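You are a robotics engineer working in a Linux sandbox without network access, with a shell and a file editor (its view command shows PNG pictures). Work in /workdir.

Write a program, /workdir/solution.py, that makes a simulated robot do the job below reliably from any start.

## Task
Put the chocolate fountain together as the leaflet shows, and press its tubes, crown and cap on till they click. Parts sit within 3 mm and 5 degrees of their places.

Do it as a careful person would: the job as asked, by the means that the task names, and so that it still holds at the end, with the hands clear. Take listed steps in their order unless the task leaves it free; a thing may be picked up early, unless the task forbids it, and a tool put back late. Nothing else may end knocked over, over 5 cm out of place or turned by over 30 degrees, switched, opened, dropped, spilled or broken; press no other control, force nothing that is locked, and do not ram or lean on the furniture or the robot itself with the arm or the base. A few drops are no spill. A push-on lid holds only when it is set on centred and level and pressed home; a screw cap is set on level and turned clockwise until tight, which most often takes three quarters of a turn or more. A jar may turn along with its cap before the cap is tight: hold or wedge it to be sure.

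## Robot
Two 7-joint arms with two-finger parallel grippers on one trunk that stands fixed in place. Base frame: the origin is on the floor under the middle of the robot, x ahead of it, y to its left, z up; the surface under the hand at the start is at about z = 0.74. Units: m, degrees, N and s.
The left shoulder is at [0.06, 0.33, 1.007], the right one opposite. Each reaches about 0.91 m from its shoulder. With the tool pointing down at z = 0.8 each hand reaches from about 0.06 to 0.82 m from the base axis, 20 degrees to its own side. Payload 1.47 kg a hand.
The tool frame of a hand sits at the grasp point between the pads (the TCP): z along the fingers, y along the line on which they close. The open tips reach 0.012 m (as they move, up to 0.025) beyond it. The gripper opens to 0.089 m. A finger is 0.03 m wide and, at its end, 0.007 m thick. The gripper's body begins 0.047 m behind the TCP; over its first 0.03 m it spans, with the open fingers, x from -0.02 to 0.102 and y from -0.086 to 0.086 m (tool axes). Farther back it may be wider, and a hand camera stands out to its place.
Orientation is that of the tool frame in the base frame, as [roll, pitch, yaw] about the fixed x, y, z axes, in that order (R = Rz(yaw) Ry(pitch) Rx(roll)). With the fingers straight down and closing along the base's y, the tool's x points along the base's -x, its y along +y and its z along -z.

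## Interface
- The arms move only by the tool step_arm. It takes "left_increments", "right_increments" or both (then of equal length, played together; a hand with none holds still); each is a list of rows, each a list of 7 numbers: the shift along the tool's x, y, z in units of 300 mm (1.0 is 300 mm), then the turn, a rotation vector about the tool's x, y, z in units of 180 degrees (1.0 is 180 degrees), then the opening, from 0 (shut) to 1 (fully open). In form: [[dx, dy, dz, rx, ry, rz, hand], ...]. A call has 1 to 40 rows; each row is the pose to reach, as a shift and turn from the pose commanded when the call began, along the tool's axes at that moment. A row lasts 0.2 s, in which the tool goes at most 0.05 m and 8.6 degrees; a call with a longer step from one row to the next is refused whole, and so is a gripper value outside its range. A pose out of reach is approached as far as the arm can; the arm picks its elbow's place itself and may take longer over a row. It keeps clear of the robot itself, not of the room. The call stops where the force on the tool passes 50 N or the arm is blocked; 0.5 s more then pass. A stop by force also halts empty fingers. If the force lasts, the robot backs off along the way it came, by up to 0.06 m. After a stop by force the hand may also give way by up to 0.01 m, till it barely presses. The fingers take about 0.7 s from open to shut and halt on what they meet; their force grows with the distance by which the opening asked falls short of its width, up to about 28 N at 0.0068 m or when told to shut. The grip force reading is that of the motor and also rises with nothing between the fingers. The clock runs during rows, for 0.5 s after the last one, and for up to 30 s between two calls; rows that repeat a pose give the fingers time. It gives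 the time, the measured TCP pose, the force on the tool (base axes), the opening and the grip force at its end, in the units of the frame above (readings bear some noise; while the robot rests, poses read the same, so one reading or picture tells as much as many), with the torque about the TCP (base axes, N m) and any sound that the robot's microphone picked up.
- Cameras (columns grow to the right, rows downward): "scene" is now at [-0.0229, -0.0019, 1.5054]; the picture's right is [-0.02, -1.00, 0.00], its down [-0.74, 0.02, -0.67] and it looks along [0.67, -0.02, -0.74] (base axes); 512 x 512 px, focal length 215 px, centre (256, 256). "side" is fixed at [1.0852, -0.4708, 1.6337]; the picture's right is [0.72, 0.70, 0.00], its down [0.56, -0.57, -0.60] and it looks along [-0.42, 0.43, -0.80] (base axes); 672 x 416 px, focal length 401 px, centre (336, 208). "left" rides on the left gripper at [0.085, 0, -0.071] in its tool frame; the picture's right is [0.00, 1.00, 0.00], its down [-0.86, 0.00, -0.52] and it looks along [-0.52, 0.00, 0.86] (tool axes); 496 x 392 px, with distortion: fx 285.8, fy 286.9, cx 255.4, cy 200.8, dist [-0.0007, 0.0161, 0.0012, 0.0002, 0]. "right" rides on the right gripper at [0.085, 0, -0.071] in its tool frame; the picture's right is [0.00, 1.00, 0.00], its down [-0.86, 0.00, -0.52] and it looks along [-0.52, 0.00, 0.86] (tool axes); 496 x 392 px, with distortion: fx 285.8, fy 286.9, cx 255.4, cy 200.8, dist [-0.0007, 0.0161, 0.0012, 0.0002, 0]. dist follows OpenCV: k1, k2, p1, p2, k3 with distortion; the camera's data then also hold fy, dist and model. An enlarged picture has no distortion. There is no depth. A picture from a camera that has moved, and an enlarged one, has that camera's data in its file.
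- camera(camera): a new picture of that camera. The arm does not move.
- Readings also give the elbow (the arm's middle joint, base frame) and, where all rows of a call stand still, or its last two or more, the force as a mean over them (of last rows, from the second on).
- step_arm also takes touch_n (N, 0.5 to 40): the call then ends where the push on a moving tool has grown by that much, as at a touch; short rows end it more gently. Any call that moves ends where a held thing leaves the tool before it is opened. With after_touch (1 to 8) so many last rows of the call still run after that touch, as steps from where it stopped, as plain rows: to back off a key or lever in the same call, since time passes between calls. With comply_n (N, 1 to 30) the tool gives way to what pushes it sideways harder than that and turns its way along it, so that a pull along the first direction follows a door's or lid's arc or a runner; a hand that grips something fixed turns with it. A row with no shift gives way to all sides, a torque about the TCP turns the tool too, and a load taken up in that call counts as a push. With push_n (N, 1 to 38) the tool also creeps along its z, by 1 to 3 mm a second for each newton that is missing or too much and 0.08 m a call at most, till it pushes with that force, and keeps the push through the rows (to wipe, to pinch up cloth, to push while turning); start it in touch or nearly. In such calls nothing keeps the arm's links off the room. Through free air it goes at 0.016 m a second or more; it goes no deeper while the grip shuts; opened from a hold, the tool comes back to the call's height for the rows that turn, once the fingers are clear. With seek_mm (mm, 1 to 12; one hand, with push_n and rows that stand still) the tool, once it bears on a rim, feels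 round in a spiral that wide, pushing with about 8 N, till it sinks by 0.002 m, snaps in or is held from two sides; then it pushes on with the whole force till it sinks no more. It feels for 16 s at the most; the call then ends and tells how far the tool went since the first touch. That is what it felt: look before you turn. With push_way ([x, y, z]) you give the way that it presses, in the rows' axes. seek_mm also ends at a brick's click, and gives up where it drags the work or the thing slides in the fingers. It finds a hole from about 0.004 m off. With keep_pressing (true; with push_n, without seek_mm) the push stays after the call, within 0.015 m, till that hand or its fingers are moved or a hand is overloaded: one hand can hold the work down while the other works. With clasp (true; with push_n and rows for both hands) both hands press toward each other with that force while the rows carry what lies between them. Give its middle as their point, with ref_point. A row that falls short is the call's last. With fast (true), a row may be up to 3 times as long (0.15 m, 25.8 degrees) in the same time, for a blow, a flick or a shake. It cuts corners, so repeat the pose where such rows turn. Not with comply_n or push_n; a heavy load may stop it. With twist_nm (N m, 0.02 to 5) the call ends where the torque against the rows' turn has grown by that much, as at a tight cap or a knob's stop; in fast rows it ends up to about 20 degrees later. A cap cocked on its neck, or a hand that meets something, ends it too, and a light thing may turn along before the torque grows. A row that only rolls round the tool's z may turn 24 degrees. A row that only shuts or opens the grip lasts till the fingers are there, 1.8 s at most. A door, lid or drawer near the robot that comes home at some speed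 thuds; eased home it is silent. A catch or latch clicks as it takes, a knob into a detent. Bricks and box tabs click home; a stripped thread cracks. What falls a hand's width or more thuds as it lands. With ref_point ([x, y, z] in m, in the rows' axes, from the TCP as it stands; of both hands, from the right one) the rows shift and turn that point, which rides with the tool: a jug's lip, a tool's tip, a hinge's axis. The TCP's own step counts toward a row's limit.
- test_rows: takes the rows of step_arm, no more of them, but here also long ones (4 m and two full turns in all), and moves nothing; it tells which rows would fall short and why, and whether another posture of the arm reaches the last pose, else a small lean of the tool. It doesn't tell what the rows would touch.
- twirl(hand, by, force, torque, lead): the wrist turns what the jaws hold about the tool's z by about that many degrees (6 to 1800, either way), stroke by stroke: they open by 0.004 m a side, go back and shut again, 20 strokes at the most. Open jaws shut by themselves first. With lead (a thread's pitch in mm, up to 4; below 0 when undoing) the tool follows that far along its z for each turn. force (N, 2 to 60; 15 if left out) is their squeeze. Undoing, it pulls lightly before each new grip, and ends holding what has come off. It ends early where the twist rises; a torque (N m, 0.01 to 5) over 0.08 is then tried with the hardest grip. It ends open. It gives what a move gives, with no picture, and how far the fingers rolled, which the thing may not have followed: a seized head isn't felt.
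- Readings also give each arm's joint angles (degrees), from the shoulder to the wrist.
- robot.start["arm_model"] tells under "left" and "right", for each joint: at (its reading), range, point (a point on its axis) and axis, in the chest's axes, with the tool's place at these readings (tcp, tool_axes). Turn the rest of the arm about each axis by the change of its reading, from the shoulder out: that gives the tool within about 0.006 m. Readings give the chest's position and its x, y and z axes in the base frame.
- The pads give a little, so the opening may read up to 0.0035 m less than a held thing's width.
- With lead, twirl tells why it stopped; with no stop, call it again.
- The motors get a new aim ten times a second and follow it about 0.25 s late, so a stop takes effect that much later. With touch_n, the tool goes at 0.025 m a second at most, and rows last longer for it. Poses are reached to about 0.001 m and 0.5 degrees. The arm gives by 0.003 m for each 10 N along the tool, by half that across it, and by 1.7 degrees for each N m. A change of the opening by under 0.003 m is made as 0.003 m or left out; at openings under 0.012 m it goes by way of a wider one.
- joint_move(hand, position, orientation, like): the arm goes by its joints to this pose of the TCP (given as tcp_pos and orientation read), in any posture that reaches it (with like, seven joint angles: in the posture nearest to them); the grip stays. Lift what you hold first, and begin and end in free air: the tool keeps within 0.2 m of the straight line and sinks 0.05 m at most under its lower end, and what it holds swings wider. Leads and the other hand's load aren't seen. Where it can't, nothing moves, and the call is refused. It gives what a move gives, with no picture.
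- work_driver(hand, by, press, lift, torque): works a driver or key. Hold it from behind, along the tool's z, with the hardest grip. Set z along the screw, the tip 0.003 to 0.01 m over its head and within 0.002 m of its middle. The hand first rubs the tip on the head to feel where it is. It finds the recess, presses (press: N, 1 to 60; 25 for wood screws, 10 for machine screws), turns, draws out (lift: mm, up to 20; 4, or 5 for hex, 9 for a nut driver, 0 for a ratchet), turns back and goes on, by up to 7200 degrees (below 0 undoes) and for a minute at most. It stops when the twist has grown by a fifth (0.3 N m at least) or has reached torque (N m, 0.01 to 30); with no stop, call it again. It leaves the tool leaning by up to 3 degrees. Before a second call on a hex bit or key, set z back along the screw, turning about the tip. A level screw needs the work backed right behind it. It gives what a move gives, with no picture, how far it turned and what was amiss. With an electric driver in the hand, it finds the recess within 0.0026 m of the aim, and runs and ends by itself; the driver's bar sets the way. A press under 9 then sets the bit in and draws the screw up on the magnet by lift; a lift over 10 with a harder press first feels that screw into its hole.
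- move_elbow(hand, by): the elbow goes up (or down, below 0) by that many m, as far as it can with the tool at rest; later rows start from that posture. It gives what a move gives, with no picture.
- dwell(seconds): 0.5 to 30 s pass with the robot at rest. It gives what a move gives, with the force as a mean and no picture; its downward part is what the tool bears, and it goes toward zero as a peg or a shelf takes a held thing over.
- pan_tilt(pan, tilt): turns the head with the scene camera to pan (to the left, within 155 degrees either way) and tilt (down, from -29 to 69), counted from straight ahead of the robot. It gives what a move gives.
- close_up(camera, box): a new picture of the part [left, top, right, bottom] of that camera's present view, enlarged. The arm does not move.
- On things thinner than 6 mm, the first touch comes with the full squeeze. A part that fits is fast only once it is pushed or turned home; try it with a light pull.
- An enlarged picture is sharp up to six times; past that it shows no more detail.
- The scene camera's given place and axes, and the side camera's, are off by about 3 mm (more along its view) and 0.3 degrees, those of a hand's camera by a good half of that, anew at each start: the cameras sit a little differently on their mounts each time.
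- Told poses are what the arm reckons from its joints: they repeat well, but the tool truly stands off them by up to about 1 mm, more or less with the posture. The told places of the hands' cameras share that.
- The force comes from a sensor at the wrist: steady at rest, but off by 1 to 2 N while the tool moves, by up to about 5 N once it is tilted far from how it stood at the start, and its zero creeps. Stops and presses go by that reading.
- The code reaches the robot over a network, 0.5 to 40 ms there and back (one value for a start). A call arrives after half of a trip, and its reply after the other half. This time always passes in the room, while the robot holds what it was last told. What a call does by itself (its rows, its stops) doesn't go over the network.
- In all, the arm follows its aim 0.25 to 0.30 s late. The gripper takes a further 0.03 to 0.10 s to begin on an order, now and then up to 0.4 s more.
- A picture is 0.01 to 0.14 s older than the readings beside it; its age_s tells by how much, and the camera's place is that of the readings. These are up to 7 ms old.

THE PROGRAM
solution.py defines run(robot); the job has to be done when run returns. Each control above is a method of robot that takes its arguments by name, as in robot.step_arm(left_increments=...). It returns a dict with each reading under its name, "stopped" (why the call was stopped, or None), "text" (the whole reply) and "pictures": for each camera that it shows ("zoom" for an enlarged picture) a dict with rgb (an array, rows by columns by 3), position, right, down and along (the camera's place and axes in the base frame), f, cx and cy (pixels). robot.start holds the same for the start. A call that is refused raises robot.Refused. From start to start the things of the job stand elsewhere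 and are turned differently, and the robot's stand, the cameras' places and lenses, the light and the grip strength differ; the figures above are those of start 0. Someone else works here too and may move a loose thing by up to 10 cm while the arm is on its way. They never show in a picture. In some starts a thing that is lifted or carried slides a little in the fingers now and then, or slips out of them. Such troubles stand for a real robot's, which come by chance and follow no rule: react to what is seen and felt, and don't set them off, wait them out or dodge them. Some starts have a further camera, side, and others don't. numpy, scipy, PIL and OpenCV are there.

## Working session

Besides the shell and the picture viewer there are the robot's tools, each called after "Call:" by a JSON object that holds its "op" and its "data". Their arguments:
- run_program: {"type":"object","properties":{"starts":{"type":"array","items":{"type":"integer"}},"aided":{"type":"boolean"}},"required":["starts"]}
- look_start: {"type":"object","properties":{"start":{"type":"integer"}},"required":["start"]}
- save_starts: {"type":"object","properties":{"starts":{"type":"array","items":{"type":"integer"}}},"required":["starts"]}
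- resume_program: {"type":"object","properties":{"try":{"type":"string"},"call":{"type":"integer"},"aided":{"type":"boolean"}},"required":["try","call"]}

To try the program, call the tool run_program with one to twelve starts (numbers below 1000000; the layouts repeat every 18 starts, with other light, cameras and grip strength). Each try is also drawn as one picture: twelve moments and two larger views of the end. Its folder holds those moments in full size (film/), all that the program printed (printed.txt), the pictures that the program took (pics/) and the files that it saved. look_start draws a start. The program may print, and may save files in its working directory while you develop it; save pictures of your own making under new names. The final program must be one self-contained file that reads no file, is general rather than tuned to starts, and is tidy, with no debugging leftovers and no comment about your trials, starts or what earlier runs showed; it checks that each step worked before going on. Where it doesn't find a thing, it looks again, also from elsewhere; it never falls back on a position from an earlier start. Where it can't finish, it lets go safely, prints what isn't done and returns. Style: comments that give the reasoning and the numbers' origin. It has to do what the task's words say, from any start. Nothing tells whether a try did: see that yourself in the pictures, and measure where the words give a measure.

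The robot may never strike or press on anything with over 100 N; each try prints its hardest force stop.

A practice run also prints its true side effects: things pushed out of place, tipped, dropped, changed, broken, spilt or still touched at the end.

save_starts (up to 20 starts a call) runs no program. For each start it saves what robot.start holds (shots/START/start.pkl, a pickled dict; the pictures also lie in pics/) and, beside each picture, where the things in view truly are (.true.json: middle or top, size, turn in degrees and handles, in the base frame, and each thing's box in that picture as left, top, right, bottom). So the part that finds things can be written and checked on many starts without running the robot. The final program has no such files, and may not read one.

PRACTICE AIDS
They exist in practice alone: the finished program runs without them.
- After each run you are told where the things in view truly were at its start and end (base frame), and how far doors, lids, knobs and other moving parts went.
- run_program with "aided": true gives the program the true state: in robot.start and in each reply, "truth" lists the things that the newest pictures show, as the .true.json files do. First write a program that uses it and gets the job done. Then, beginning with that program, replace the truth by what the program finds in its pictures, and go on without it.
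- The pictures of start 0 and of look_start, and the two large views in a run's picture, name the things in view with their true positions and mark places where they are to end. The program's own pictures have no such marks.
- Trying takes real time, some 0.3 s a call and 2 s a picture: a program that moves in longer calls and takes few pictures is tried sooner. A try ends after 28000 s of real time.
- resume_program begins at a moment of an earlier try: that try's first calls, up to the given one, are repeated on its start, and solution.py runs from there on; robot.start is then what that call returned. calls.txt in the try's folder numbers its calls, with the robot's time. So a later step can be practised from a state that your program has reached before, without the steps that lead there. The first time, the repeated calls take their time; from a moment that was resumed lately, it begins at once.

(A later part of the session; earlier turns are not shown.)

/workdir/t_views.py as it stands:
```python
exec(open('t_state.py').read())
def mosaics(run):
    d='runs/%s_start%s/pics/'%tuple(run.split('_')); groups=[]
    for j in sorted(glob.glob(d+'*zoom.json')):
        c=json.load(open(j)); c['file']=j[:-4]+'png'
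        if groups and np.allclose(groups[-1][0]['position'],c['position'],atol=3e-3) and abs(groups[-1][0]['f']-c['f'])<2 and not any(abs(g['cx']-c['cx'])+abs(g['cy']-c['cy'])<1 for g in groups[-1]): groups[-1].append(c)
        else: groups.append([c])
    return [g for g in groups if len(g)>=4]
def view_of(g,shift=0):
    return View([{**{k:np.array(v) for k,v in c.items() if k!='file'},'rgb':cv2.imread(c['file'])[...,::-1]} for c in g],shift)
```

Call:
{"op": "run_program", "data": {"starts": [9009,9010,9011,9012,9013,9014,9015,9016,9017,9018,9019,9020]}}

```text
start 9009: the program ran to its end; ended at 819 s after 581 calls; force stops 0; side effects: none; picture: runs/041_start9009/film.png
truly, at the start (base frame, m): fountain base middle [0.688, -0.09, 0.802], turned 98.0 degrees; fountain basin middle [0.508, 0.22, 0.758], turned -170.0 degrees; auger middle [0.728, -0.265, 0.873], turned -86.0 degrees; large tier middle [0.336, -0.166, 0.759], turned -142.0 degrees; medium tier middle [0.35, -0.446, 0.757], turned -161.0 degrees; small tier middle [0.826, -0.557, 0.756], turned -9.0 degrees; long tower tube middle [0.474, 0.035, 0.768], turned 168.0 degrees; medium tower tube middle [0.511, -0.125, 0.766], turned -135.0 degrees; short tower tube middle [0.73, 0.286, 0.762], turned -92.0 degrees; crown middle [0.584, -0.433, 0.756], turned 31.0 degrees; auger cap middle [0.636, 0.027, 0.749], turned -91.0 degrees; auger stand middle [0.728, -0.265, 0.766], turned -86.0 degrees
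truly, at the end (base frame, m): fountain base middle [0.688, -0.09, 0.802], turned 98.0 degrees; fountain basin middle [0.688, -0.09, 0.838], turned 160.0 degrees; auger middle [0.688, -0.09, 0.944], turned -77.0 degrees; large tier middle [0.689, -0.09, 0.877], turned -103.0 degrees; medium tier middle [0.688, -0.09, 0.937], turned -51.0 degrees; small tier middle [0.688, -0.089, 0.986], turned 11.0 degrees; long tower tube middle [0.688, -0.09, 0.87], turned -159.0 degrees; medium tower tube middle [0.688, -0.09, 0.934], turned 159.0 degrees; short tower tube middle [0.688, -0.09, 0.987], turned 65.0 degrees; crown middle [0.688, -0.09, 1.021], turned 91.0 degrees; auger cap middle [0.688, -0.09, 1.053], turned 110.0 degrees
The fountain is together.

start 9010: the program ran to its end; ended at 659 s after 524 calls; force stops 0; side effects: none; picture: runs/041_start9010/film.png
truly, at the start (base frame, m): fountain base middle [0.409, 0.061, 0.802], turned -78.0 degrees; fountain basin middle [0.51, 0.291, 0.758], turned 178.0 degrees; auger middle [0.745, -0.138, 0.873], turned -83.0 degrees; large tier middle [0.728, -0.288, 0.759], turned -87.0 degrees; medium tier middle [0.528, -0.292, 0.757], turned -29.0 degrees; small tier middle [0.607, 0.099, 0.756], turned -75.0 degrees; long tower tube middle [0.556, -0.053, 0.768], turned -178.0 degrees; medium tower tube middle [0.682, 0.368, 0.766], turned -109.0 degrees; short tower tube middle [0.751, 0.272, 0.762], turned 43.0 degrees; crown middle [0.711, -0.477, 0.756], turned 68.0 degrees; auger cap middle [0.538, -0.13, 0.749], turned -161.0 degrees
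truly, at the end (base frame, m): fountain base middle [0.409, 0.061, 0.802], turned -78.0 degrees; fountain basin middle [0.409, 0.062, 0.838], turned 117.0 degrees; auger middle [0.41, 0.061, 0.944], turned -68.0 degrees; large tier middle [0.409, 0.062, 0.877], turned 113.0 degrees; medium tier middle [0.409, 0.062, 0.937], turned 5.0 degrees; small tier middle [0.409, 0.062, 0.986], turned -75.0 degrees; long tower tube middle [0.409, 0.062, 0.87], turned -51.0 degrees; medium tower tube middle [0.409, 0.062, 0.934], turned -126.0 degrees; short tower tube middle [0.409, 0.062, 0.987], turned 33.0 degrees; crown middle [0.409, 0.062, 1.021], turned 137.0 degrees; auger cap middle [0.41, 0.061, 1.053], turned -50.0 degrees
The fountain is together.

start 9011: the program ran to its end; ended at 764 s after 538 calls; force stops 0; side effects: none; picture: runs/041_start9011/film.png
truly, at the start (base frame, m): fountain base middle [0.606, 0.114, 0.802], turned -89.0 degrees; fountain basin middle [0.587, 0.451, 0.758], turned 179.0 degrees; auger middle [0.69, -0.088, 0.873], turned -78.0 degrees; large tier middle [0.415, -0.099, 0.759], turned 119.0 degrees; medium tier middle [0.443, -0.303, 0.757], turned -147.0 degrees; small tier middle [0.739, -0.212, 0.756], turned -3.0 degrees; long tower tube middle [0.816, 0.044, 0.768], turned 25.0 degrees; medium tower tube middle [0.775, 0.288, 0.766], turned 103.0 degrees; short tower tube middle [0.685, 0.266, 0.762], turned -55.0 degrees; crown middle [0.605, -0.331, 0.756], turned 36.0 degrees; auger cap middle [0.49, 0.112, 0.749], turned -140.0 degrees
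truly, at the end (base frame, m): fountain base middle [0.606, 0.114, 0.802], turned -89.0 degrees; fountain basin middle [0.606, 0.114, 0.838], turned 139.0 degrees; auger middle [0.606, 0.114, 0.944], turned -35.0 degrees; large tier middle [0.606, 0.114, 0.877], turned 88.0 degrees; medium tier middle [0.606, 0.114, 0.937], turned -117.0 degrees; small tier middle [0.605, 0.114, 0.986], turned 7.0 degrees; long tower tube middle [0.606, 0.114, 0.87], turned -79.0 degrees; medium tower tube middle [0.606, 0.114, 0.934], turned 57.0 degrees; short tower tube middle [0.606, 0.114, 0.987], turned -126.0 degrees; crown middle [0.606, 0.114, 1.021], turned 56.0 degrees; auger cap middle [0.606, 0.114, 1.053], turned -52.0 degrees
The fountain is together.

start 9012: the program ran to its end; ended at 756 s after 536 calls; force stops 0; side effects: none; picture: runs/041_start9012/film.png
truly, at the start (base frame, m): fountain base middle [0.64, -0.1, 0.802], turned -90.0 degrees; fountain basin middle [0.508, 0.147, 0.758], turned -75.0 degrees; auger middle [0.711, -0.252, 0.873], turned -74.0 degrees; large tier middle [0.502, -0.319, 0.759], turned 176.0 degrees; medium tier middle [0.492, -0.541, 0.757], turned -169.0 degrees; small tier middle [0.85, -0.28, 0.756], turned 11.0 degrees; long tower tube middle [0.782, -0.106, 0.768], turned -101.0 degrees; medium tower tube middle [0.733, 0.083, 0.766], turned -53.0 degrees; short tower tube middle [0.769, 0.238, 0.762], turned 9.0 degrees; crown middle [0.636, -0.535, 0.756], turned 150.0 degrees; auger cap middle [0.489, -0.078, 0.749], turned 128.0 degrees
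truly, at the end (base frame, m): fountain base middle [0.64, -0.1, 0.802], turned -90.0 degrees; fountain basin middle [0.64, -0.101, 0.838], turned -107.0 degrees; auger middle [0.64, -0.1, 0.944], turned -53.0 degrees; large tier middle [0.641, -0.101, 0.877], turned -145.0 degrees; medium tier middle [0.64, -0.101, 0.937], turned -69.0 degrees; small tier middle [0.64, -0.101, 0.986], turned 41.0 degrees; long tower tube middle [0.64, -0.101, 0.87], turned 175.0 degrees; medium tower tube middle [0.64, -0.101, 0.934], turned 178.0 degrees; short tower tube middle [0.64, -0.101, 0.987], turned -4.0 degrees; crown middle [0.64, -0.101, 1.021], turned -179.0 degrees; auger cap middle [0.64, -0.1, 1.053], turned 92.0 degrees
The fountain is together.

start 9013: the program ran to its end; ended at 658 s after 508 calls; force stops 0; side effects: none; picture: runs/041_start9013/film.png
truly, at the start (base frame, m): fountain base middle [0.7, 0.065, 0.802], turned -87.0 degrees; fountain basin middle [0.531, 0.325, 0.758], turned -95.0 degrees; auger middle [0.783, -0.108, 0.873], turned -105.0 degrees; large tier middle [0.47, -0.045, 0.759], turned 71.0 degrees; medium tier middle [0.404, -0.385, 0.757], turned 51.0 degrees; small tier middle [0.677, -0.224, 0.756], turned -89.0 degrees; long tower tube middle [0.729, 0.202, 0.782], turned -102.0 degrees; medium tower tube middle [0.748, 0.295, 0.776], turned -101.0 degrees; short tower tube middle [0.711, 0.418, 0.762], turned 27.0 degrees; crown middle [0.634, -0.094, 0.756], turned 161.0 degrees; auger cap middle [0.51, 0.121, 0.749], turned -20.0 degrees
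truly, at the end (base frame, m): fountain base middle [0.7, 0.065, 0.802], turned -87.0 degrees; fountain basin middle [0.7, 0.065, 0.838], turned -143.0 degrees; auger middle [0.7, 0.065, 0.944], turned -95.0 degrees; large tier middle [0.701, 0.065, 0.877], turned 111.0 degrees; medium tier middle [0.701, 0.065, 0.937], turned 83.0 degrees; small tier middle [0.7, 0.064, 0.986], turned -54.0 degrees; long tower tube middle [0.7, 0.065, 0.87], turned -86.0 degrees; medium tower tube middle [0.7, 0.065, 0.934], turned -109.0 degrees; short tower tube middle [0.7, 0.065, 0.987], turned -116.0 degrees; crown middle [0.7, 0.065, 1.021], turned 161.0 degrees; auger cap middle [0.7, 0.065, 1.053], turned 170.0 degrees
The fountain is together.

start 9014: the program ran to its end; ended at 594 s after 462 calls; force stops 0; side effects: none; picture: runs/041_start9014/film.png
truly, at the start (base frame, m): fountain base middle [0.511, -0.115, 0.802], turned 5.0 degrees; fountain basin middle [0.419, 0.133, 0.758], turned -139.0 degrees; auger middle [0.681, -0.265, 0.873], turned -70.0 degrees; large tier middle [0.499, -0.3, 0.759], turned 9.0 degrees; medium tier middle [0.417, -0.486, 0.757], turned -163.0 degrees; small tier middle [0.797, -0.186, 0.756], turned 2.0 degrees; long tower tube middle [0.755, -0.019, 0.768], turned 163.0 degrees; medium tower tube middle [0.648, -0.014, 0.766], turned -78.0 degrees; short tower tube middle [0.715, 0.233, 0.762], turned -127.0 degrees; crown middle [0.707, -0.405, 0.756], turned -93.0 degrees; auger cap middle [0.643, 0.066, 0.749], turned 100.0 degrees; auger stand middle [0.681, -0.265, 0.766], turned -70.0 degrees
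truly, at the end (base frame, m): fountain base middle [0.511, -0.115, 0.802], turned 5.0 degrees; fountain basin middle [0.51, -0.115, 0.838], turned 171.0 degrees; auger middle [0.511, -0.115, 0.944], turned -54.0 degrees; large tier middle [0.51, -0.116, 0.877], turned 19.0 degrees; medium tier middle [0.511, -0.115, 0.937], turned -133.0 degrees; small tier middle [0.51, -0.116, 0.986], turned 32.0 degrees; long tower tube middle [0.51, -0.115, 0.87], turned -90.0 degrees; medium tower tube middle [0.51, -0.115, 0.934], turned -160.0 degrees; short tower tube middle [0.51, -0.115, 0.987], turned 29.0 degrees; crown middle [0.51, -0.115, 1.021], turned -53.0 degrees; auger cap middle [0.511, -0.115, 1.053], turned 70.0 degrees
The fountain is together.

start 9015: the program ran to its end; ended at 685 s after 510 calls; force stops 0; side effects: none; picture: runs/041_start9015/film.png
truly, at the start (base frame, m): fountain base middle [0.464, 0.015, 0.802], turned 56.0 degrees; fountain basin middle [0.509, 0.278, 0.758], turned 89.0 degrees; auger middle [0.728, -0.11, 0.873], turned -59.0 degrees; large tier middle [0.556, -0.193, 0.759], turned -91.0 degrees; medium tier middle [0.411, -0.383, 0.757], turned -52.0 degrees; small tier middle [0.631, -0.367, 0.756], turned -108.0 degrees; long tower tube middle [0.74, 0.284, 0.768], turned -168.0 degrees; medium tower tube middle [0.703, 0.01, 0.766], turned -80.0 degrees; short tower tube middle [0.644, 0.461, 0.762], turned -174.0 degrees; crown middle [0.67, -0.481, 0.756], turned 9.0 degrees; auger cap middle [0.842, -0.024, 0.749], turned 67.0 degrees
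truly, at the end (base frame, m): fountain base middle [0.464, 0.015, 0.802], turned 56.0 degrees; fountain basin middle [0.464, 0.015, 0.838], turned 69.0 degrees; auger middle [0.464, 0.015, 0.944], turned -60.0 degrees; large tier middle [0.463, 0.015, 0.877], turned -71.0 degrees; medium tier middle [0.463, 0.015, 0.937], turned -32.0 degrees; small tier middle [0.463, 0.016, 0.986], turned -78.0 degrees; long tower tube middle [0.464, 0.015, 0.87], turned 62.0 degrees; medium tower tube middle [0.464, 0.015, 0.934], turned -160.0 degrees; short tower tube middle [0.464, 0.015, 0.987], turned 60.0 degrees; crown middle [0.464, 0.015, 1.021], turned 68.0 degrees; auger cap middle [0.464, 0.015, 1.053], turned -99.0 degrees
The fountain is together.

start 9016: the program ran to its end; ended at 580 s after 448 calls; force stops 0; side effects: none; picture: runs/041_start9016/film.png
truly, at the start (base frame, m): fountain base middle [0.378, 0.063, 0.802], turned 81.0 degrees; fountain basin middle [0.521, 0.348, 0.758], turned -95.0 degrees; auger middle [0.696, -0.104, 0.873], turned -89.0 degrees; large tier middle [0.483, -0.136, 0.759], turned 94.0 degrees; medium tier middle [0.522, -0.334, 0.757], turned -166.0 degrees; small tier middle [0.746, -0.309, 0.756], turned 102.0 degrees; long tower tube middle [0.801, 0.02, 0.768], turned 27.0 degrees; medium tower tube middle [0.697, 0.278, 0.766], turned 135.0 degrees; short tower tube middle [0.717, 0.467, 0.762], turned -40.0 degrees; crown middle [0.886, -0.089, 0.756], turned 95.0 degrees; auger cap middle [0.619, -0.049, 0.749], turned -77.0 degrees
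truly, at the end (base frame, m): fountain base middle [0.378, 0.063, 0.802], turned 81.0 degrees; fountain basin middle [0.378, 0.064, 0.838], turned -136.0 degrees; auger middle [0.378, 0.063, 0.944], turned -100.0 degrees; large tier middle [0.378, 0.064, 0.877], turned 114.0 degrees; medium tier middle [0.377, 0.064, 0.937], turned -116.0 degrees; small tier middle [0.377, 0.065, 0.986], turned 142.0 degrees; long tower tube middle [0.378, 0.064, 0.87], turned -40.0 degrees; medium tower tube middle [0.378, 0.064, 0.934], turned 29.0 degrees; short tower tube middle [0.378, 0.064, 0.987], turned -22.0 degrees; crown middle [0.378, 0.064, 1.021], turned 145.0 degrees; auger cap middle [0.378, 0.063, 1.053], turned 50.0 degrees
The fountain is together.

start 9017: the program ran to its end; ended at 704 s after 521 calls; force stops 0; side effects: none; picture: runs/041_start9017/film.png
truly, at the start (base frame, m): fountain base middle [0.478, -0.027, 0.802], turned 98.0 degrees; fountain basin middle [0.534, 0.279, 0.758], turned 82.0 degrees; auger middle [0.733, -0.177, 0.873], turned -106.0 degrees; large tier middle [0.494, -0.228, 0.759], turned 102.0 degrees; medium tier middle [0.441, -0.507, 0.757], turned 179.0 degrees; small tier middle [0.683, -0.35, 0.756], turned 83.0 degrees; long tower tube middle [0.635, -0.023, 0.768], turned -9.0 degrees; medium tower tube middle [0.761, 0.274, 0.766], turned -13.0 degrees; short tower tube middle [0.68, 0.073, 0.762], turned -5.0 degrees; crown middle [0.577, -0.363, 0.756], turned 79.0 degrees; auger cap middle [0.581, 0.118, 0.749], turned -138.0 degrees
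truly, at the end (base frame, m): fountain base middle [0.478, -0.027, 0.802], turned 98.0 degrees; fountain basin middle [0.478, -0.027, 0.838], turned 54.0 degrees; auger middle [0.478, -0.028, 0.944], turned -117.0 degrees; large tier middle [0.477, -0.026, 0.877], turned 138.0 degrees; medium tier middle [0.478, -0.027, 0.937], turned -128.0 degrees; small tier middle [0.478, -0.027, 0.986], turned 148.0 degrees; long tower tube middle [0.478, -0.027, 0.87], turned 79.0 degrees; medium tower tube middle [0.478, -0.027, 0.934], turned 70.0 degrees; short tower tube middle [0.478, -0.027, 0.987], turned -93.0 degrees; crown middle [0.478, -0.027, 1.021], turned 120.0 degrees; auger cap middle [0.478, -0.028, 1.053], turned 34.0 degrees
The fountain is together.

start 9018: the program ran to its end; ended at 668 s after 486 calls; force stops 0; side effects: none; picture: runs/041_start9018/film.png
truly, at the start (base frame, m): fountain base middle [0.497, 0.004, 0.802], turned 86.0 degrees; fountain basin middle [0.547, 0.324, 0.758], turned 26.0 degrees; auger middle [0.776, -0.171, 0.873], turned -127.0 degrees; large tier middle [0.606, -0.182, 0.759], turned -95.0 degrees; medium tier middle [0.449, -0.391, 0.757], turned 136.0 degrees; small tier middle [0.675, -0.34, 0.756], turned -98.0 degrees; long tower tube middle [0.781, 0.412, 0.768], turned 42.0 degrees; medium tower tube middle [0.676, 0.068, 0.766], turned 179.0 degrees; short tower tube middle [0.728, 0.183, 0.762], turned 151.0 degrees; crown middle [0.779, -0.407, 0.756], turned -84.0 degrees; auger cap middle [0.459, -0.106, 0.749], turned 175.0 degrees
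truly, at the end (base frame, m): fountain base middle [0.497, 0.004, 0.802], turned 86.0 degrees; fountain basin middle [0.497, 0.005, 0.838], turned -14.0 degrees; auger middle [0.497, 0.004, 0.944], turned -56.0 degrees; large tier middle [0.497, 0.005, 0.877], turned -66.0 degrees; medium tier middle [0.497, 0.004, 0.937], turned 156.0 degrees; small tier middle [0.497, 0.004, 0.986], turned -58.0 degrees; long tower tube middle [0.497, 0.005, 0.87], turned 70.0 degrees; medium tower tube middle [0.497, 0.005, 0.934], turned 63.0 degrees; short tower tube middle [0.497, 0.005, 0.987], turned 44.0 degrees; crown middle [0.497, 0.005, 1.021], turned -23.0 degrees; auger cap middle [0.497, 0.004, 1.053], turned 70.0 degrees
The fountain is together.

start 9019: the program ran to its end; ended at 738 s after 513 calls; force stops 0; side effects: none; picture: runs/041_start9019/film.png
truly, at the start (base frame, m): fountain base middle [0.538, -0.014, 0.802], turned -180.0 degrees; fountain basin middle [0.6, 0.2, 0.758], turned -90.0 degrees; auger middle [0.737, -0.208, 0.873], turned -107.0 degrees; large tier middle [0.523, -0.2, 0.759], turned -74.0 degrees; medium tier middle [0.502, -0.516, 0.757], turned -122.0 degrees; small tier middle [0.809, -0.344, 0.756], turned -58.0 degrees; long tower tube middle [0.693, 0.03, 0.768], turned 76.0 degrees; medium tower tube middle [0.76, 0.251, 0.766], turned -166.0 degrees; short tower tube middle [0.737, 0.391, 0.762], turned -159.0 degrees; crown middle [0.785, -0.505, 0.756], turned -114.0 degrees; auger cap middle [0.682, -0.048, 0.749], turned 99.0 degrees; auger stand middle [0.737, -0.208, 0.766], turned -107.0 degrees
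truly, at the end (base frame, m): fountain base middle [0.538, -0.014, 0.802], turned -180.0 degrees; fountain basin middle [0.538, -0.014, 0.838], turned -110.0 degrees; auger middle [0.538, -0.014, 0.944], turned -66.0 degrees; large tier middle [0.539, -0.015, 0.877], turned -74.0 degrees; medium tier middle [0.538, -0.014, 0.937], turned -72.0 degrees; small tier middle [0.539, -0.015, 0.986], turned -8.0 degrees; long tower tube middle [0.538, -0.014, 0.87], turned -59.0 degrees; medium tower tube middle [0.538, -0.014, 0.934], turned 74.0 degrees; short tower tube middle [0.538, -0.014, 0.987], turned 55.0 degrees; crown middle [0.538, -0.014, 1.021], turned -45.0 degrees; auger cap middle [0.538, -0.014, 1.053], turned -179.0 degrees
The fountain is together.

start 9020: the program ran to its end; ended at 578 s after 450 calls; force stops 0; side effects: none; picture: runs/041_start9020/film.png
truly, at the start (base frame, m): fountain base middle [0.418, 0.179, 0.802], turned 157.0 degrees; fountain basin middle [0.617, 0.456, 0.758], turned -91.0 degrees; auger middle [0.621, -0.124, 0.873], turned -91.0 degrees; large tier middle [0.431, -0.057, 0.759], turned -112.0 degrees; medium tier middle [0.442, -0.249, 0.757], turned -8.0 degrees; small tier middle [0.863, -0.145, 0.756], turned 29.0 degrees; long tower tube middle [0.798, 0.053, 0.768], turned -32.0 degrees; medium tower tube middle [0.593, 0.259, 0.766], turned 33.0 degrees; short tower tube middle [0.716, 0.264, 0.762], turned 151.0 degrees; crown middle [0.571, -0.414, 0.756], turned 127.0 degrees; auger cap middle [0.591, 0.053, 0.749], turned 159.0 degrees
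truly, at the end (base frame, m): fountain base middle [0.418, 0.179, 0.802], turned 157.0 degrees; fountain basin middle [0.417, 0.178, 0.838], turned -111.0 degrees; auger middle [0.418, 0.179, 0.944], turned -21.0 degrees; large tier middle [0.418, 0.178, 0.877], turned -107.0 degrees; medium tier middle [0.417, 0.179, 0.937], turned 16.0 degrees; small tier middle [0.417, 0.179, 0.986], turned 99.0 degrees; long tower tube middle [0.417, 0.178, 0.87], turned 28.0 degrees; medium tower tube middle [0.417, 0.178, 0.934], turned 67.0 degrees; short tower tube middle [0.417, 0.178, 0.987], turned -106.0 degrees; crown middle [0.417, 0.178, 1.021], turned -179.0 degrees; auger cap middle [0.418, 0.179, 1.053], turned -50.0 degrees
The fountain is together.
```

```bash
cd /workdir && cat t_rec.py && python3 t_rec.py $(for s in $(seq 9009 9020); do echo 041_$s; done)
```

```text
exec(open('t_views.py').read())
files=[]
for run in ARGS:
    d='runs/%s_start%s/'%tuple(run.split('_')); M=[m for m in mosaics(run) if len(m)>=6]
    allp=sorted(glob.glob(d+'pics/*zoom.png'))
    calls=[l.split() for l in open(d+'calls.txt') if l[0].isdigit()]
    cu=[i for i,c in enumerate(calls) if c[-1]=='close_up']
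    print(run,'extra surveys',len(M)-1)
    for m in M[1:]:
        k=allp.index(m[0]['file']); i=cu[k]
        print('    at',calls[i][1],'s:',''.join({'close_up':'c','step_arm':'s','joint_move':'J'}.get(c[-1],'?') for c in calls[i-26:i]),allp[k-1][-12:])
        files.append(allp[k-1])
open('pics/rec.txt','w').write(' '.join(files))
041_9009 extra surveys 2
    at 622.2 s: sssJJsJJJcJscsssscJJsssJJJ 483_zoom.png
    at 684.1 s: ccccsJJJcJscsssscJJJJsssJJ 514_zoom.png
041_9010 extra surveys 2
    at 273.6 s: scccssssscJJsJJJccJscssJJJ 233_zoom.png
    at 379.5 s: ssscJJJsJJcJscsssscJJsssJJ 312_zoom.png
041_9011 extra surveys 1
    at 276.4 s: ssssssssscsJcJscssssssssJJ 189_zoom.png
041_9012 extra surveys 1
    at 621.4 s: sssssssssssJJJJcJscssJJJJJ 477_zoom.png
041_9013 extra surveys 1
    at 61.5 s: ??ccccccccsJJJccccsJJcJJJc 041_zoom.png
041_9014 extra surveys 0
041_9015 extra surveys 1
    at 67.7 s: ccccccccsJJcJJcsJJcJscssJJ 039_zoom.png
041_9016 extra surveys 0
041_9017 extra surveys 2
    at 551.0 s: sscJJJJJJJccssccssssssssJJ 410_zoom.png
    at 634.5 s: sssssssssssssJJcJscsssssJJ 491_zoom.png
041_9018 extra surveys 0
041_9019 extra surveys 0
041_9020 extra surveys 0
```

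View /workdir/runs/041_start9009/film.png

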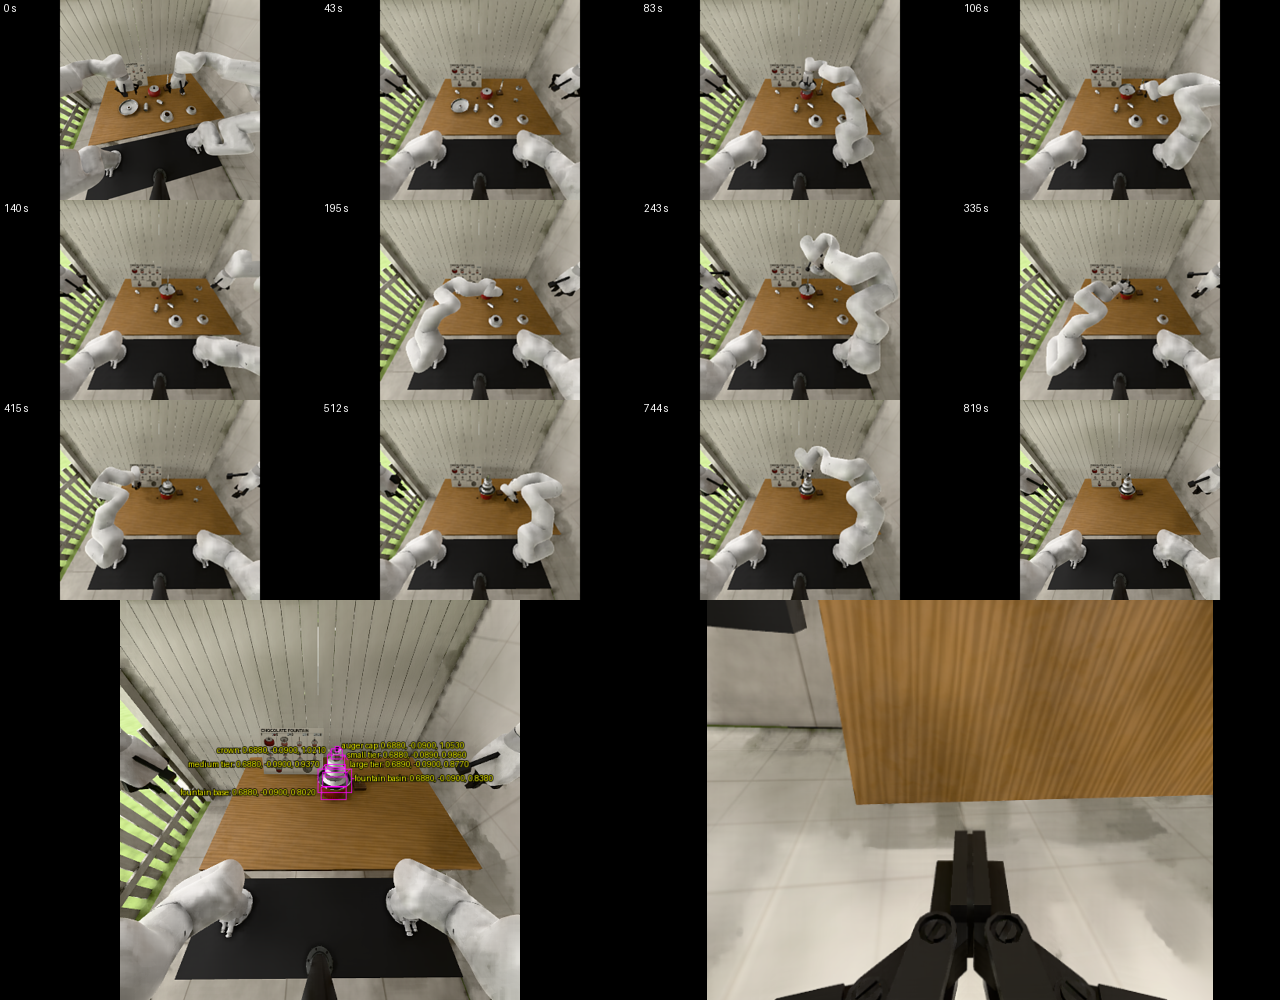

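```bash
cd /workdir && cat mont.py; d=runs/041_start9017; cat $d/printed.txt; awk '$2>495 && $2<660' $d/calls.txt | cut -c1-60 | column -c 200 | head -80; ls $d/pics | sed -n '/^40[0-9]/,/^50[0-9]/p' | grep png | tr '\n' ' '
```

```text
import sys,cv2,numpy as np,argparse,os
a=argparse.ArgumentParser();a.add_argument('files',nargs='+');a.add_argument('-c',type=int,default=3);a.add_argument('-r',action='store_true');a.add_argument('-s',type=float,default=1);a.add_argument('-o',default='pics/m.png')
a=a.parse_args()
ims=[]
for f in a.files:
    im=cv2.imread(f)
    if im is None: continue
    if a.r: im=im[::-1,::-1].copy()
    if a.s!=1: im=cv2.resize(im,None,fx=a.s,fy=a.s,interpolation=cv2.INTER_AREA if a.s<1 else cv2.INTER_CUBIC)
    cv2.putText(im,f[-28:],(2,12),0,0.4,(0,255,0),1); ims.append(im)
H=max(i.shape[0] for i in ims);W=max(i.shape[1] for i in ims)
n=(len(ims)+a.c-1)//a.c
M=np.zeros((n*H,a.c*W,3),np.uint8)
for k,i in enumerate(ims): M[k//a.c*H:k//a.c*H+i.shape[0],k%a.c*W:k%a.c*W+i.shape[1]]=i
cv2.imwrite(a.o,M)
The fountain is together.
405_zoom.png 406_zoom.png 409_zoom.png 410_zoom.png 422_zoom.png 423_zoom.png 424_zoom.png 425_zoom.png 426_zoom.png 427_zoom.png 428_zoom.png 429_zoom.png 433_zoom.png 436_zoom.png 441_zoom.png 451_zoom.png 452_zoom.png 455_zoom.png 456_zoom.png 462_zoom.png 469_zoom.png 470_zoom.png 488_zoom.png 491_zoom.png bash: column: command not found
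```

View /workdir/runs/041_start9017/film.png

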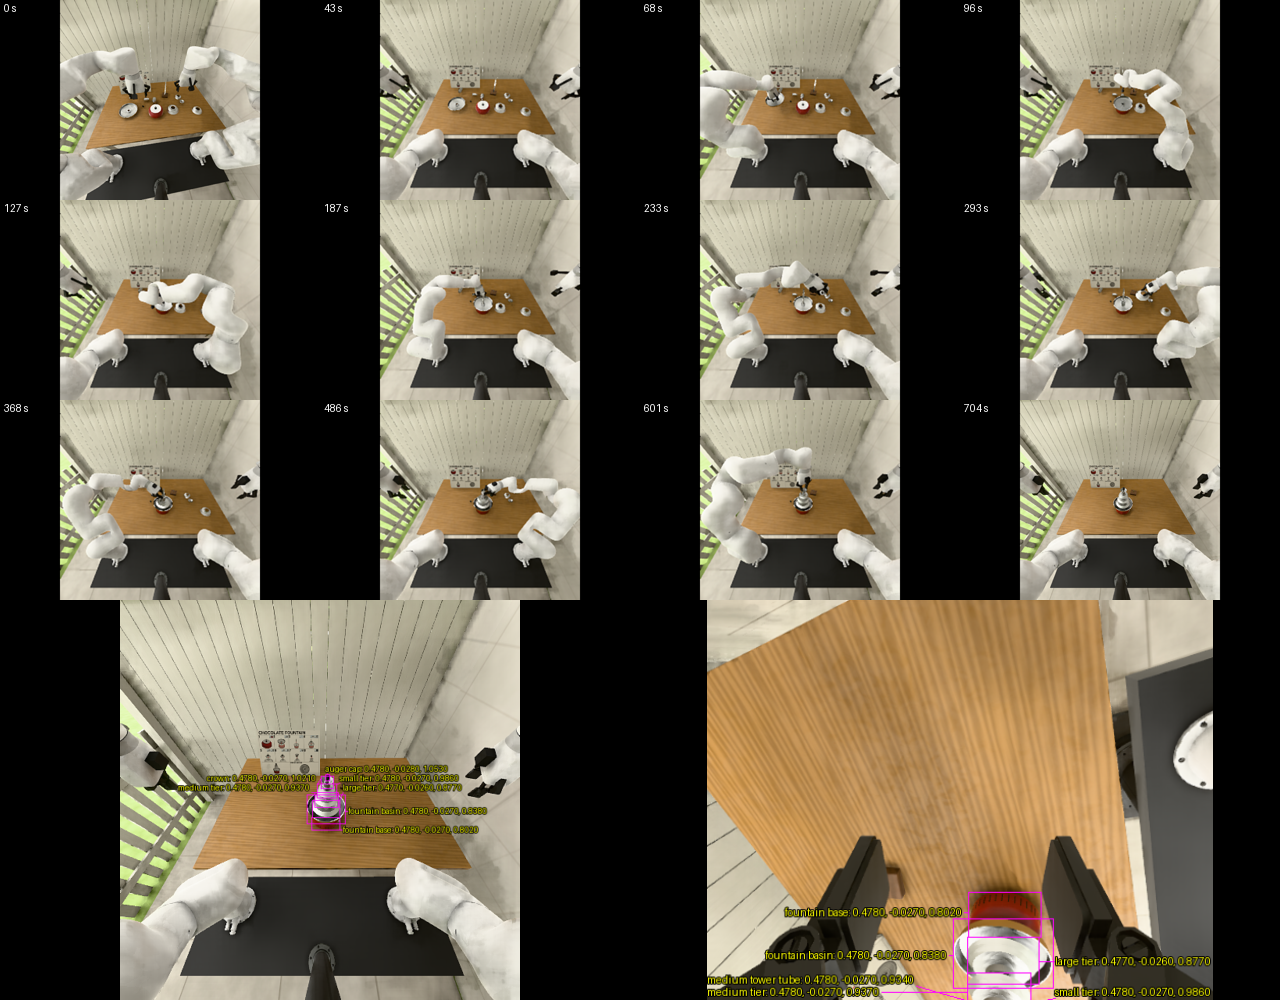

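```bash
cd /workdir && d=runs/041_start9017; awk '$2>505 && $2<675 {printf "%s:%s:%s ", $1,$2,substr($NF,1,1)}' $d/calls.txt; echo; ls $d/pics | grep png | awk -F_ '$1>=385' | tr '\n' ' '; F=$(ls $d/pics/*.png | awk -F/ '{n=substr($NF,1,3)+0; if ((n>=390 && n<=410) || (n>=433 && n<=441) || (n>=486 && n<=491) || (n>=507 && n<=520)) print}'); python3 mont.py $F -c 4 -s 0.6
```

```text
353:507.3:s 354:507.4:c 355:509.2:s 356:510.4:s 357:512.0:s 358:514.0:s 359:514.0:c 360:516.0:j 361:517.0:j 362:517.9:j 363:519.6:j 364:520.7:j 365:521.8:j 366:522.8:j 367:522.8:c 368:523.1:c 369:524.9:s 370:528.3:s 371:528.3:c 372:528.6:c 373:529.8:s 374:530.8:s 375:532.6:s 376:533.8:s 377:542.1:s 378:543.5:s 379:546.3:s 380:548.0:s 381:549.5:j 382:551.0:j 383:551.0:c 384:551.0:c 385:551.0:c 386:551.1:c 387:551.1:c 388:551.1:c 389:551.2:c 390:551.2:c 391:553.1:s 392:554.4:j 393:555.8:j 394:555.8:c 395:556.7:j 396:559.7:s 397:559.7:c 398:561.5:s 399:562.5:s 400:563.9:s 401:565.9:s 402:565.9:c 403:567.0:j 404:567.9:j 405:568.8:j 406:569.6:j 407:570.7:j 408:571.6:j 409:572.6:j 410:573.5:j 411:573.5:c 412:573.7:c 413:574.8:s 414:577.0:s 415:577.0:c 416:577.2:c 417:578.4:s 418:579.3:s 419:582.5:s 420:583.7:s 421:585.3:s 422:585.3:c 423:586.9:j 424:588.4:j 425:590.1:s 426:591.5:j 427:593.5:j 428:594.8:j 429:594.9:c 430:595.2:c 431:600.3:s 432:601.2:s 433:602.4:s 434:603.5:s 435:604.7:s 436:605.9:s 437:607.0:s 438:608.2:s 439:609.4:s 440:610.6:s 441:611.5:s 442:612.3:s 443:613.9:s 444:615.6:s 445:617.2:j 446:618.6:j 447:618.6:c 448:620.5:j 449:623.5:s 450:623.5:c 451:626.1:s 452:627.2:s 453:628.5:s 454:629.7:s 455:631.5:s 456:632.9:j 457:634.5:j 458:634.5:c 459:634.5:c 460:634.6:c 461:634.6:c 462:634.6:c 463:634.7:c 464:634.7:c 465:634.7:c 466:637.6:s 467:639.8:j 468:641.3:j 469:641.3:c 470:643.9:j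 471:646.9:s 472:646.9:c 473:649.6:s 474:650.7:s 475:652.3:s 476:654.2:s 477:654.3:c 478:655.5:j 479:656.5:j 480:657.4:j 481:658.3:j 482:659.2:j 483:660.2:j 484:661.3:j 485:662.3:j 486:663.2:j 487:664.9:j 488:665.7:j 489:665.8:c 490:665.9:c 491:667.8:s 492:668.6:s 493:668.6:c 494:668.7:c 495:670.0:s 496:671.0:s 497:673.8:s 498:674.9:s 
387_zoom.png 388_zoom.png 391_zoom.png 397_zoom.png 405_zoom.png 406_zoom.png 409_zoom.png 410_zoom.png 422_zoom.png 423_zoom.png 424_zoom.png 425_zoom.png 426_zoom.png 427_zoom.png 428_zoom.png 429_zoom.png 433_zoom.png 436_zoom.png 441_zoom.png 451_zoom.png 452_zoom.png 455_zoom.png 456_zoom.png 462_zoom.png 469_zoom.png 470_zoom.png 488_zoom.png 491_zoom.png 500_zoom.png 501_zoom.png 502_zoom.png 503_zoom.png 504_zoom.png 505_zoom.png 506_zoom.png 507_zoom.png 511_zoom.png 514_zoom.png 519_zoom.png 531_zoom.png 532_zoom.png 536_zoom.png 537_zoom.png 543_zoom.png 548_zoom.png 549_zoom.png 
```

View /workdir/pics/m.png

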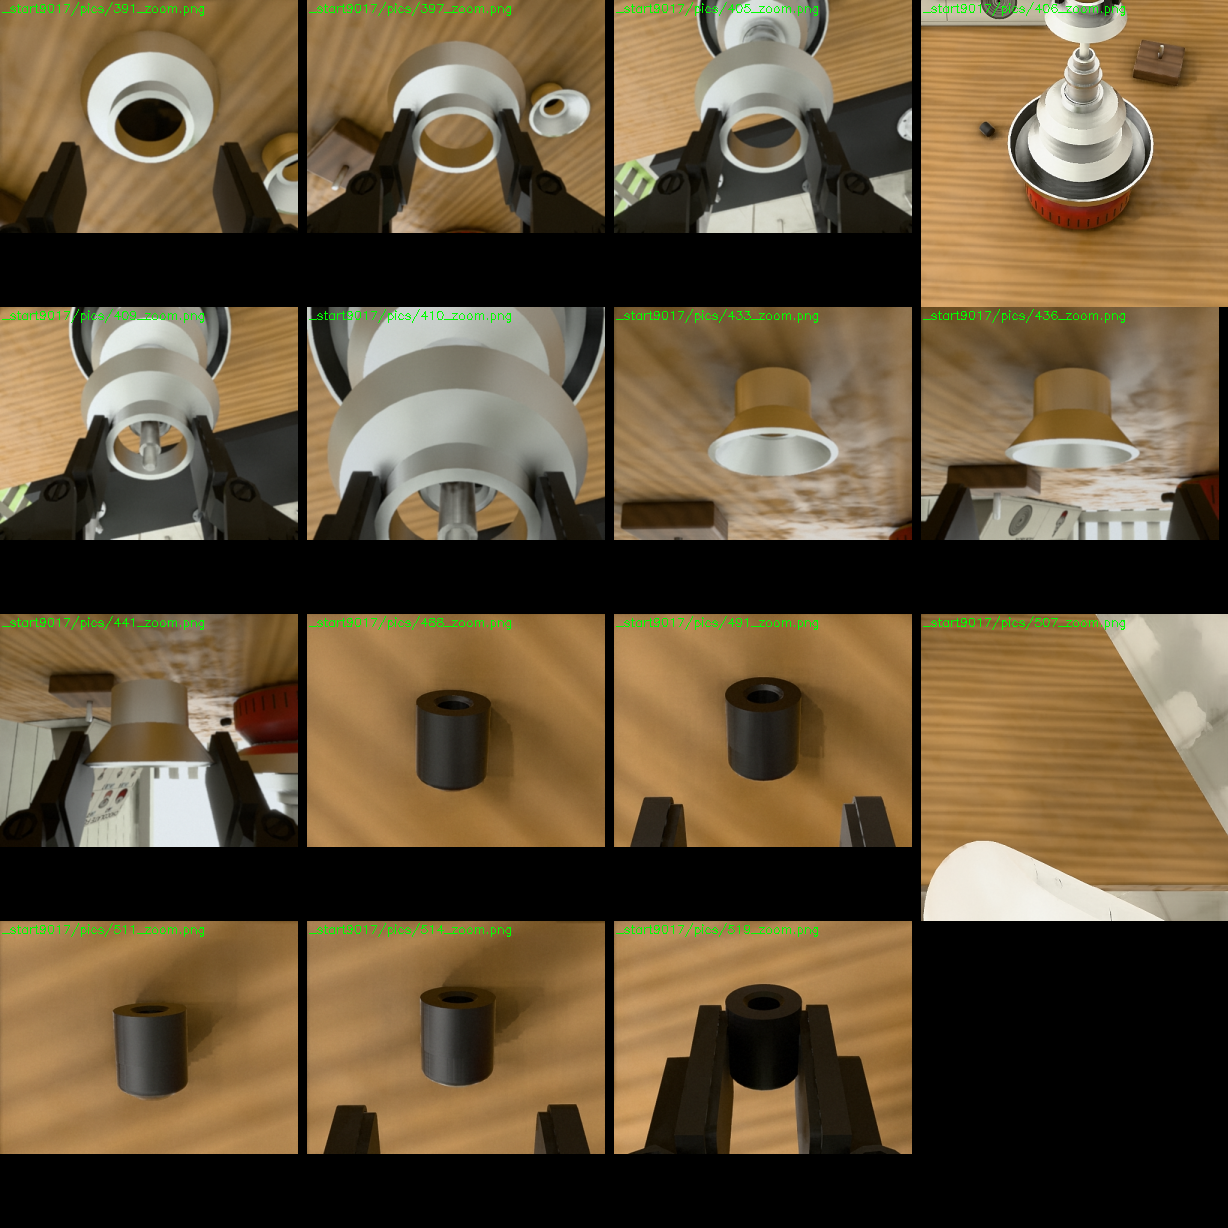

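```bash
cd /workdir && md5sum solution.py && python3 -m py_compile solution.py && echo compiled && grep -nE "^(import|from) " solution.py; echo ---; grep -nE "\bopen\(|imwrite|imread|pickle|json|truth|debug|TODO|np\.(load|save)|time\.sleep|print\(" solution.py; echo ---; grep -niE "#.*(\btrial|\btries\b|earlier run|start [0-9])" solution.py; awk 'length>120' solution.py | wc -l; sed -n 1,32p solution.py; for d in runs/040_start* runs/041_start*; do echo "$d: $(tr '\n' ' ' < $d/printed.txt)"; done
```

```text
e5984c915402d053307668c371bcd9b0  solution.py
compiled
19:import collections
20:import contextlib
21:import functools
22:import itertools
23:import re
25:import cv2
26:import numpy as np
27:from scipy.spatial import ConvexHull
28:from scipy.spatial.transform import Rotation
---
1854:            print(f"Stopped: {reason}.")
1856:    print(f"Not done: {', '.join(undone)}." if undone else "The fountain is together.")
---
0
"""Put the chocolate fountain together, part by part in the leaflet's order.

The parts are solids of revolution with known profiles. They are found, and later measured, by
matching the outlines of these profiles to the edges in enlarged pictures. For each part:

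1. The arm, the grasp and the way are planned among all that has been seen on the table.
2. The hand camera measures the part before it is gripped, and again as it hangs in the fingers.
3. The same camera measures the fountain, and the part is lowered onto it until its seat is felt.
4. Tubes, crown and cap are pressed until their click is heard.
5. A last look checks that the part sits in its place.

Where a check fails, as when a part has slipped or someone has moved it, the hands are emptied,
the table is surveyed afresh and the step is tried again.

Lengths are in m, angles in degrees and forces in N unless noted. A pose is a place p and a
rotation matrix R in the base frame; q is a posture of seven joint angles.
"""

import collections
import contextlib
import functools
import itertools
import re

import cv2
import numpy as np
from scipy.spatial import ConvexHull
from scipy.spatial.transform import Rotation

UP = np.array([0.0, 0.0, 1.0])
LEVEL = np.array([1.0, 1.0, 0.0])
HANDS = ("left", "right")
runs/040_start9000: The fountain is together. 
runs/040_start9001: The fountain is together. 
runs/040_start9002: The fountain is together. 
runs/040_start9003: The fountain is together. 
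runs/040_start9004: Stopped: the crown isn't where it was. Not done: crown, cap. 
runs/040_start9005: The fountain is together. 
runs/040_start9006: The fountain is together. 
runs/040_start9007: The fountain is together. 
runs/040_start9008: Stopped: there is no way to take hold of the medium tube. Not done: medium tube, medium tier, short tube, small tier, crown, cap. 
runs/041_start9009: The fountain is together. 
runs/041_start9010: The fountain is together. 
runs/041_start9011: The fountain is together. 
runs/041_start9012: The fountain is together. 
runs/041_start9013: The fountain is together. 
runs/041_start9014: The fountain is together. 
runs/041_start9015: The fountain is together. 
runs/041_start9016: The fountain is together. 
runs/041_start9017: The fountain is together. 
runs/041_start9018: The fountain is together. 
runs/041_start9019: The fountain is together. 
runs/041_start9020: The fountain is together. 
```

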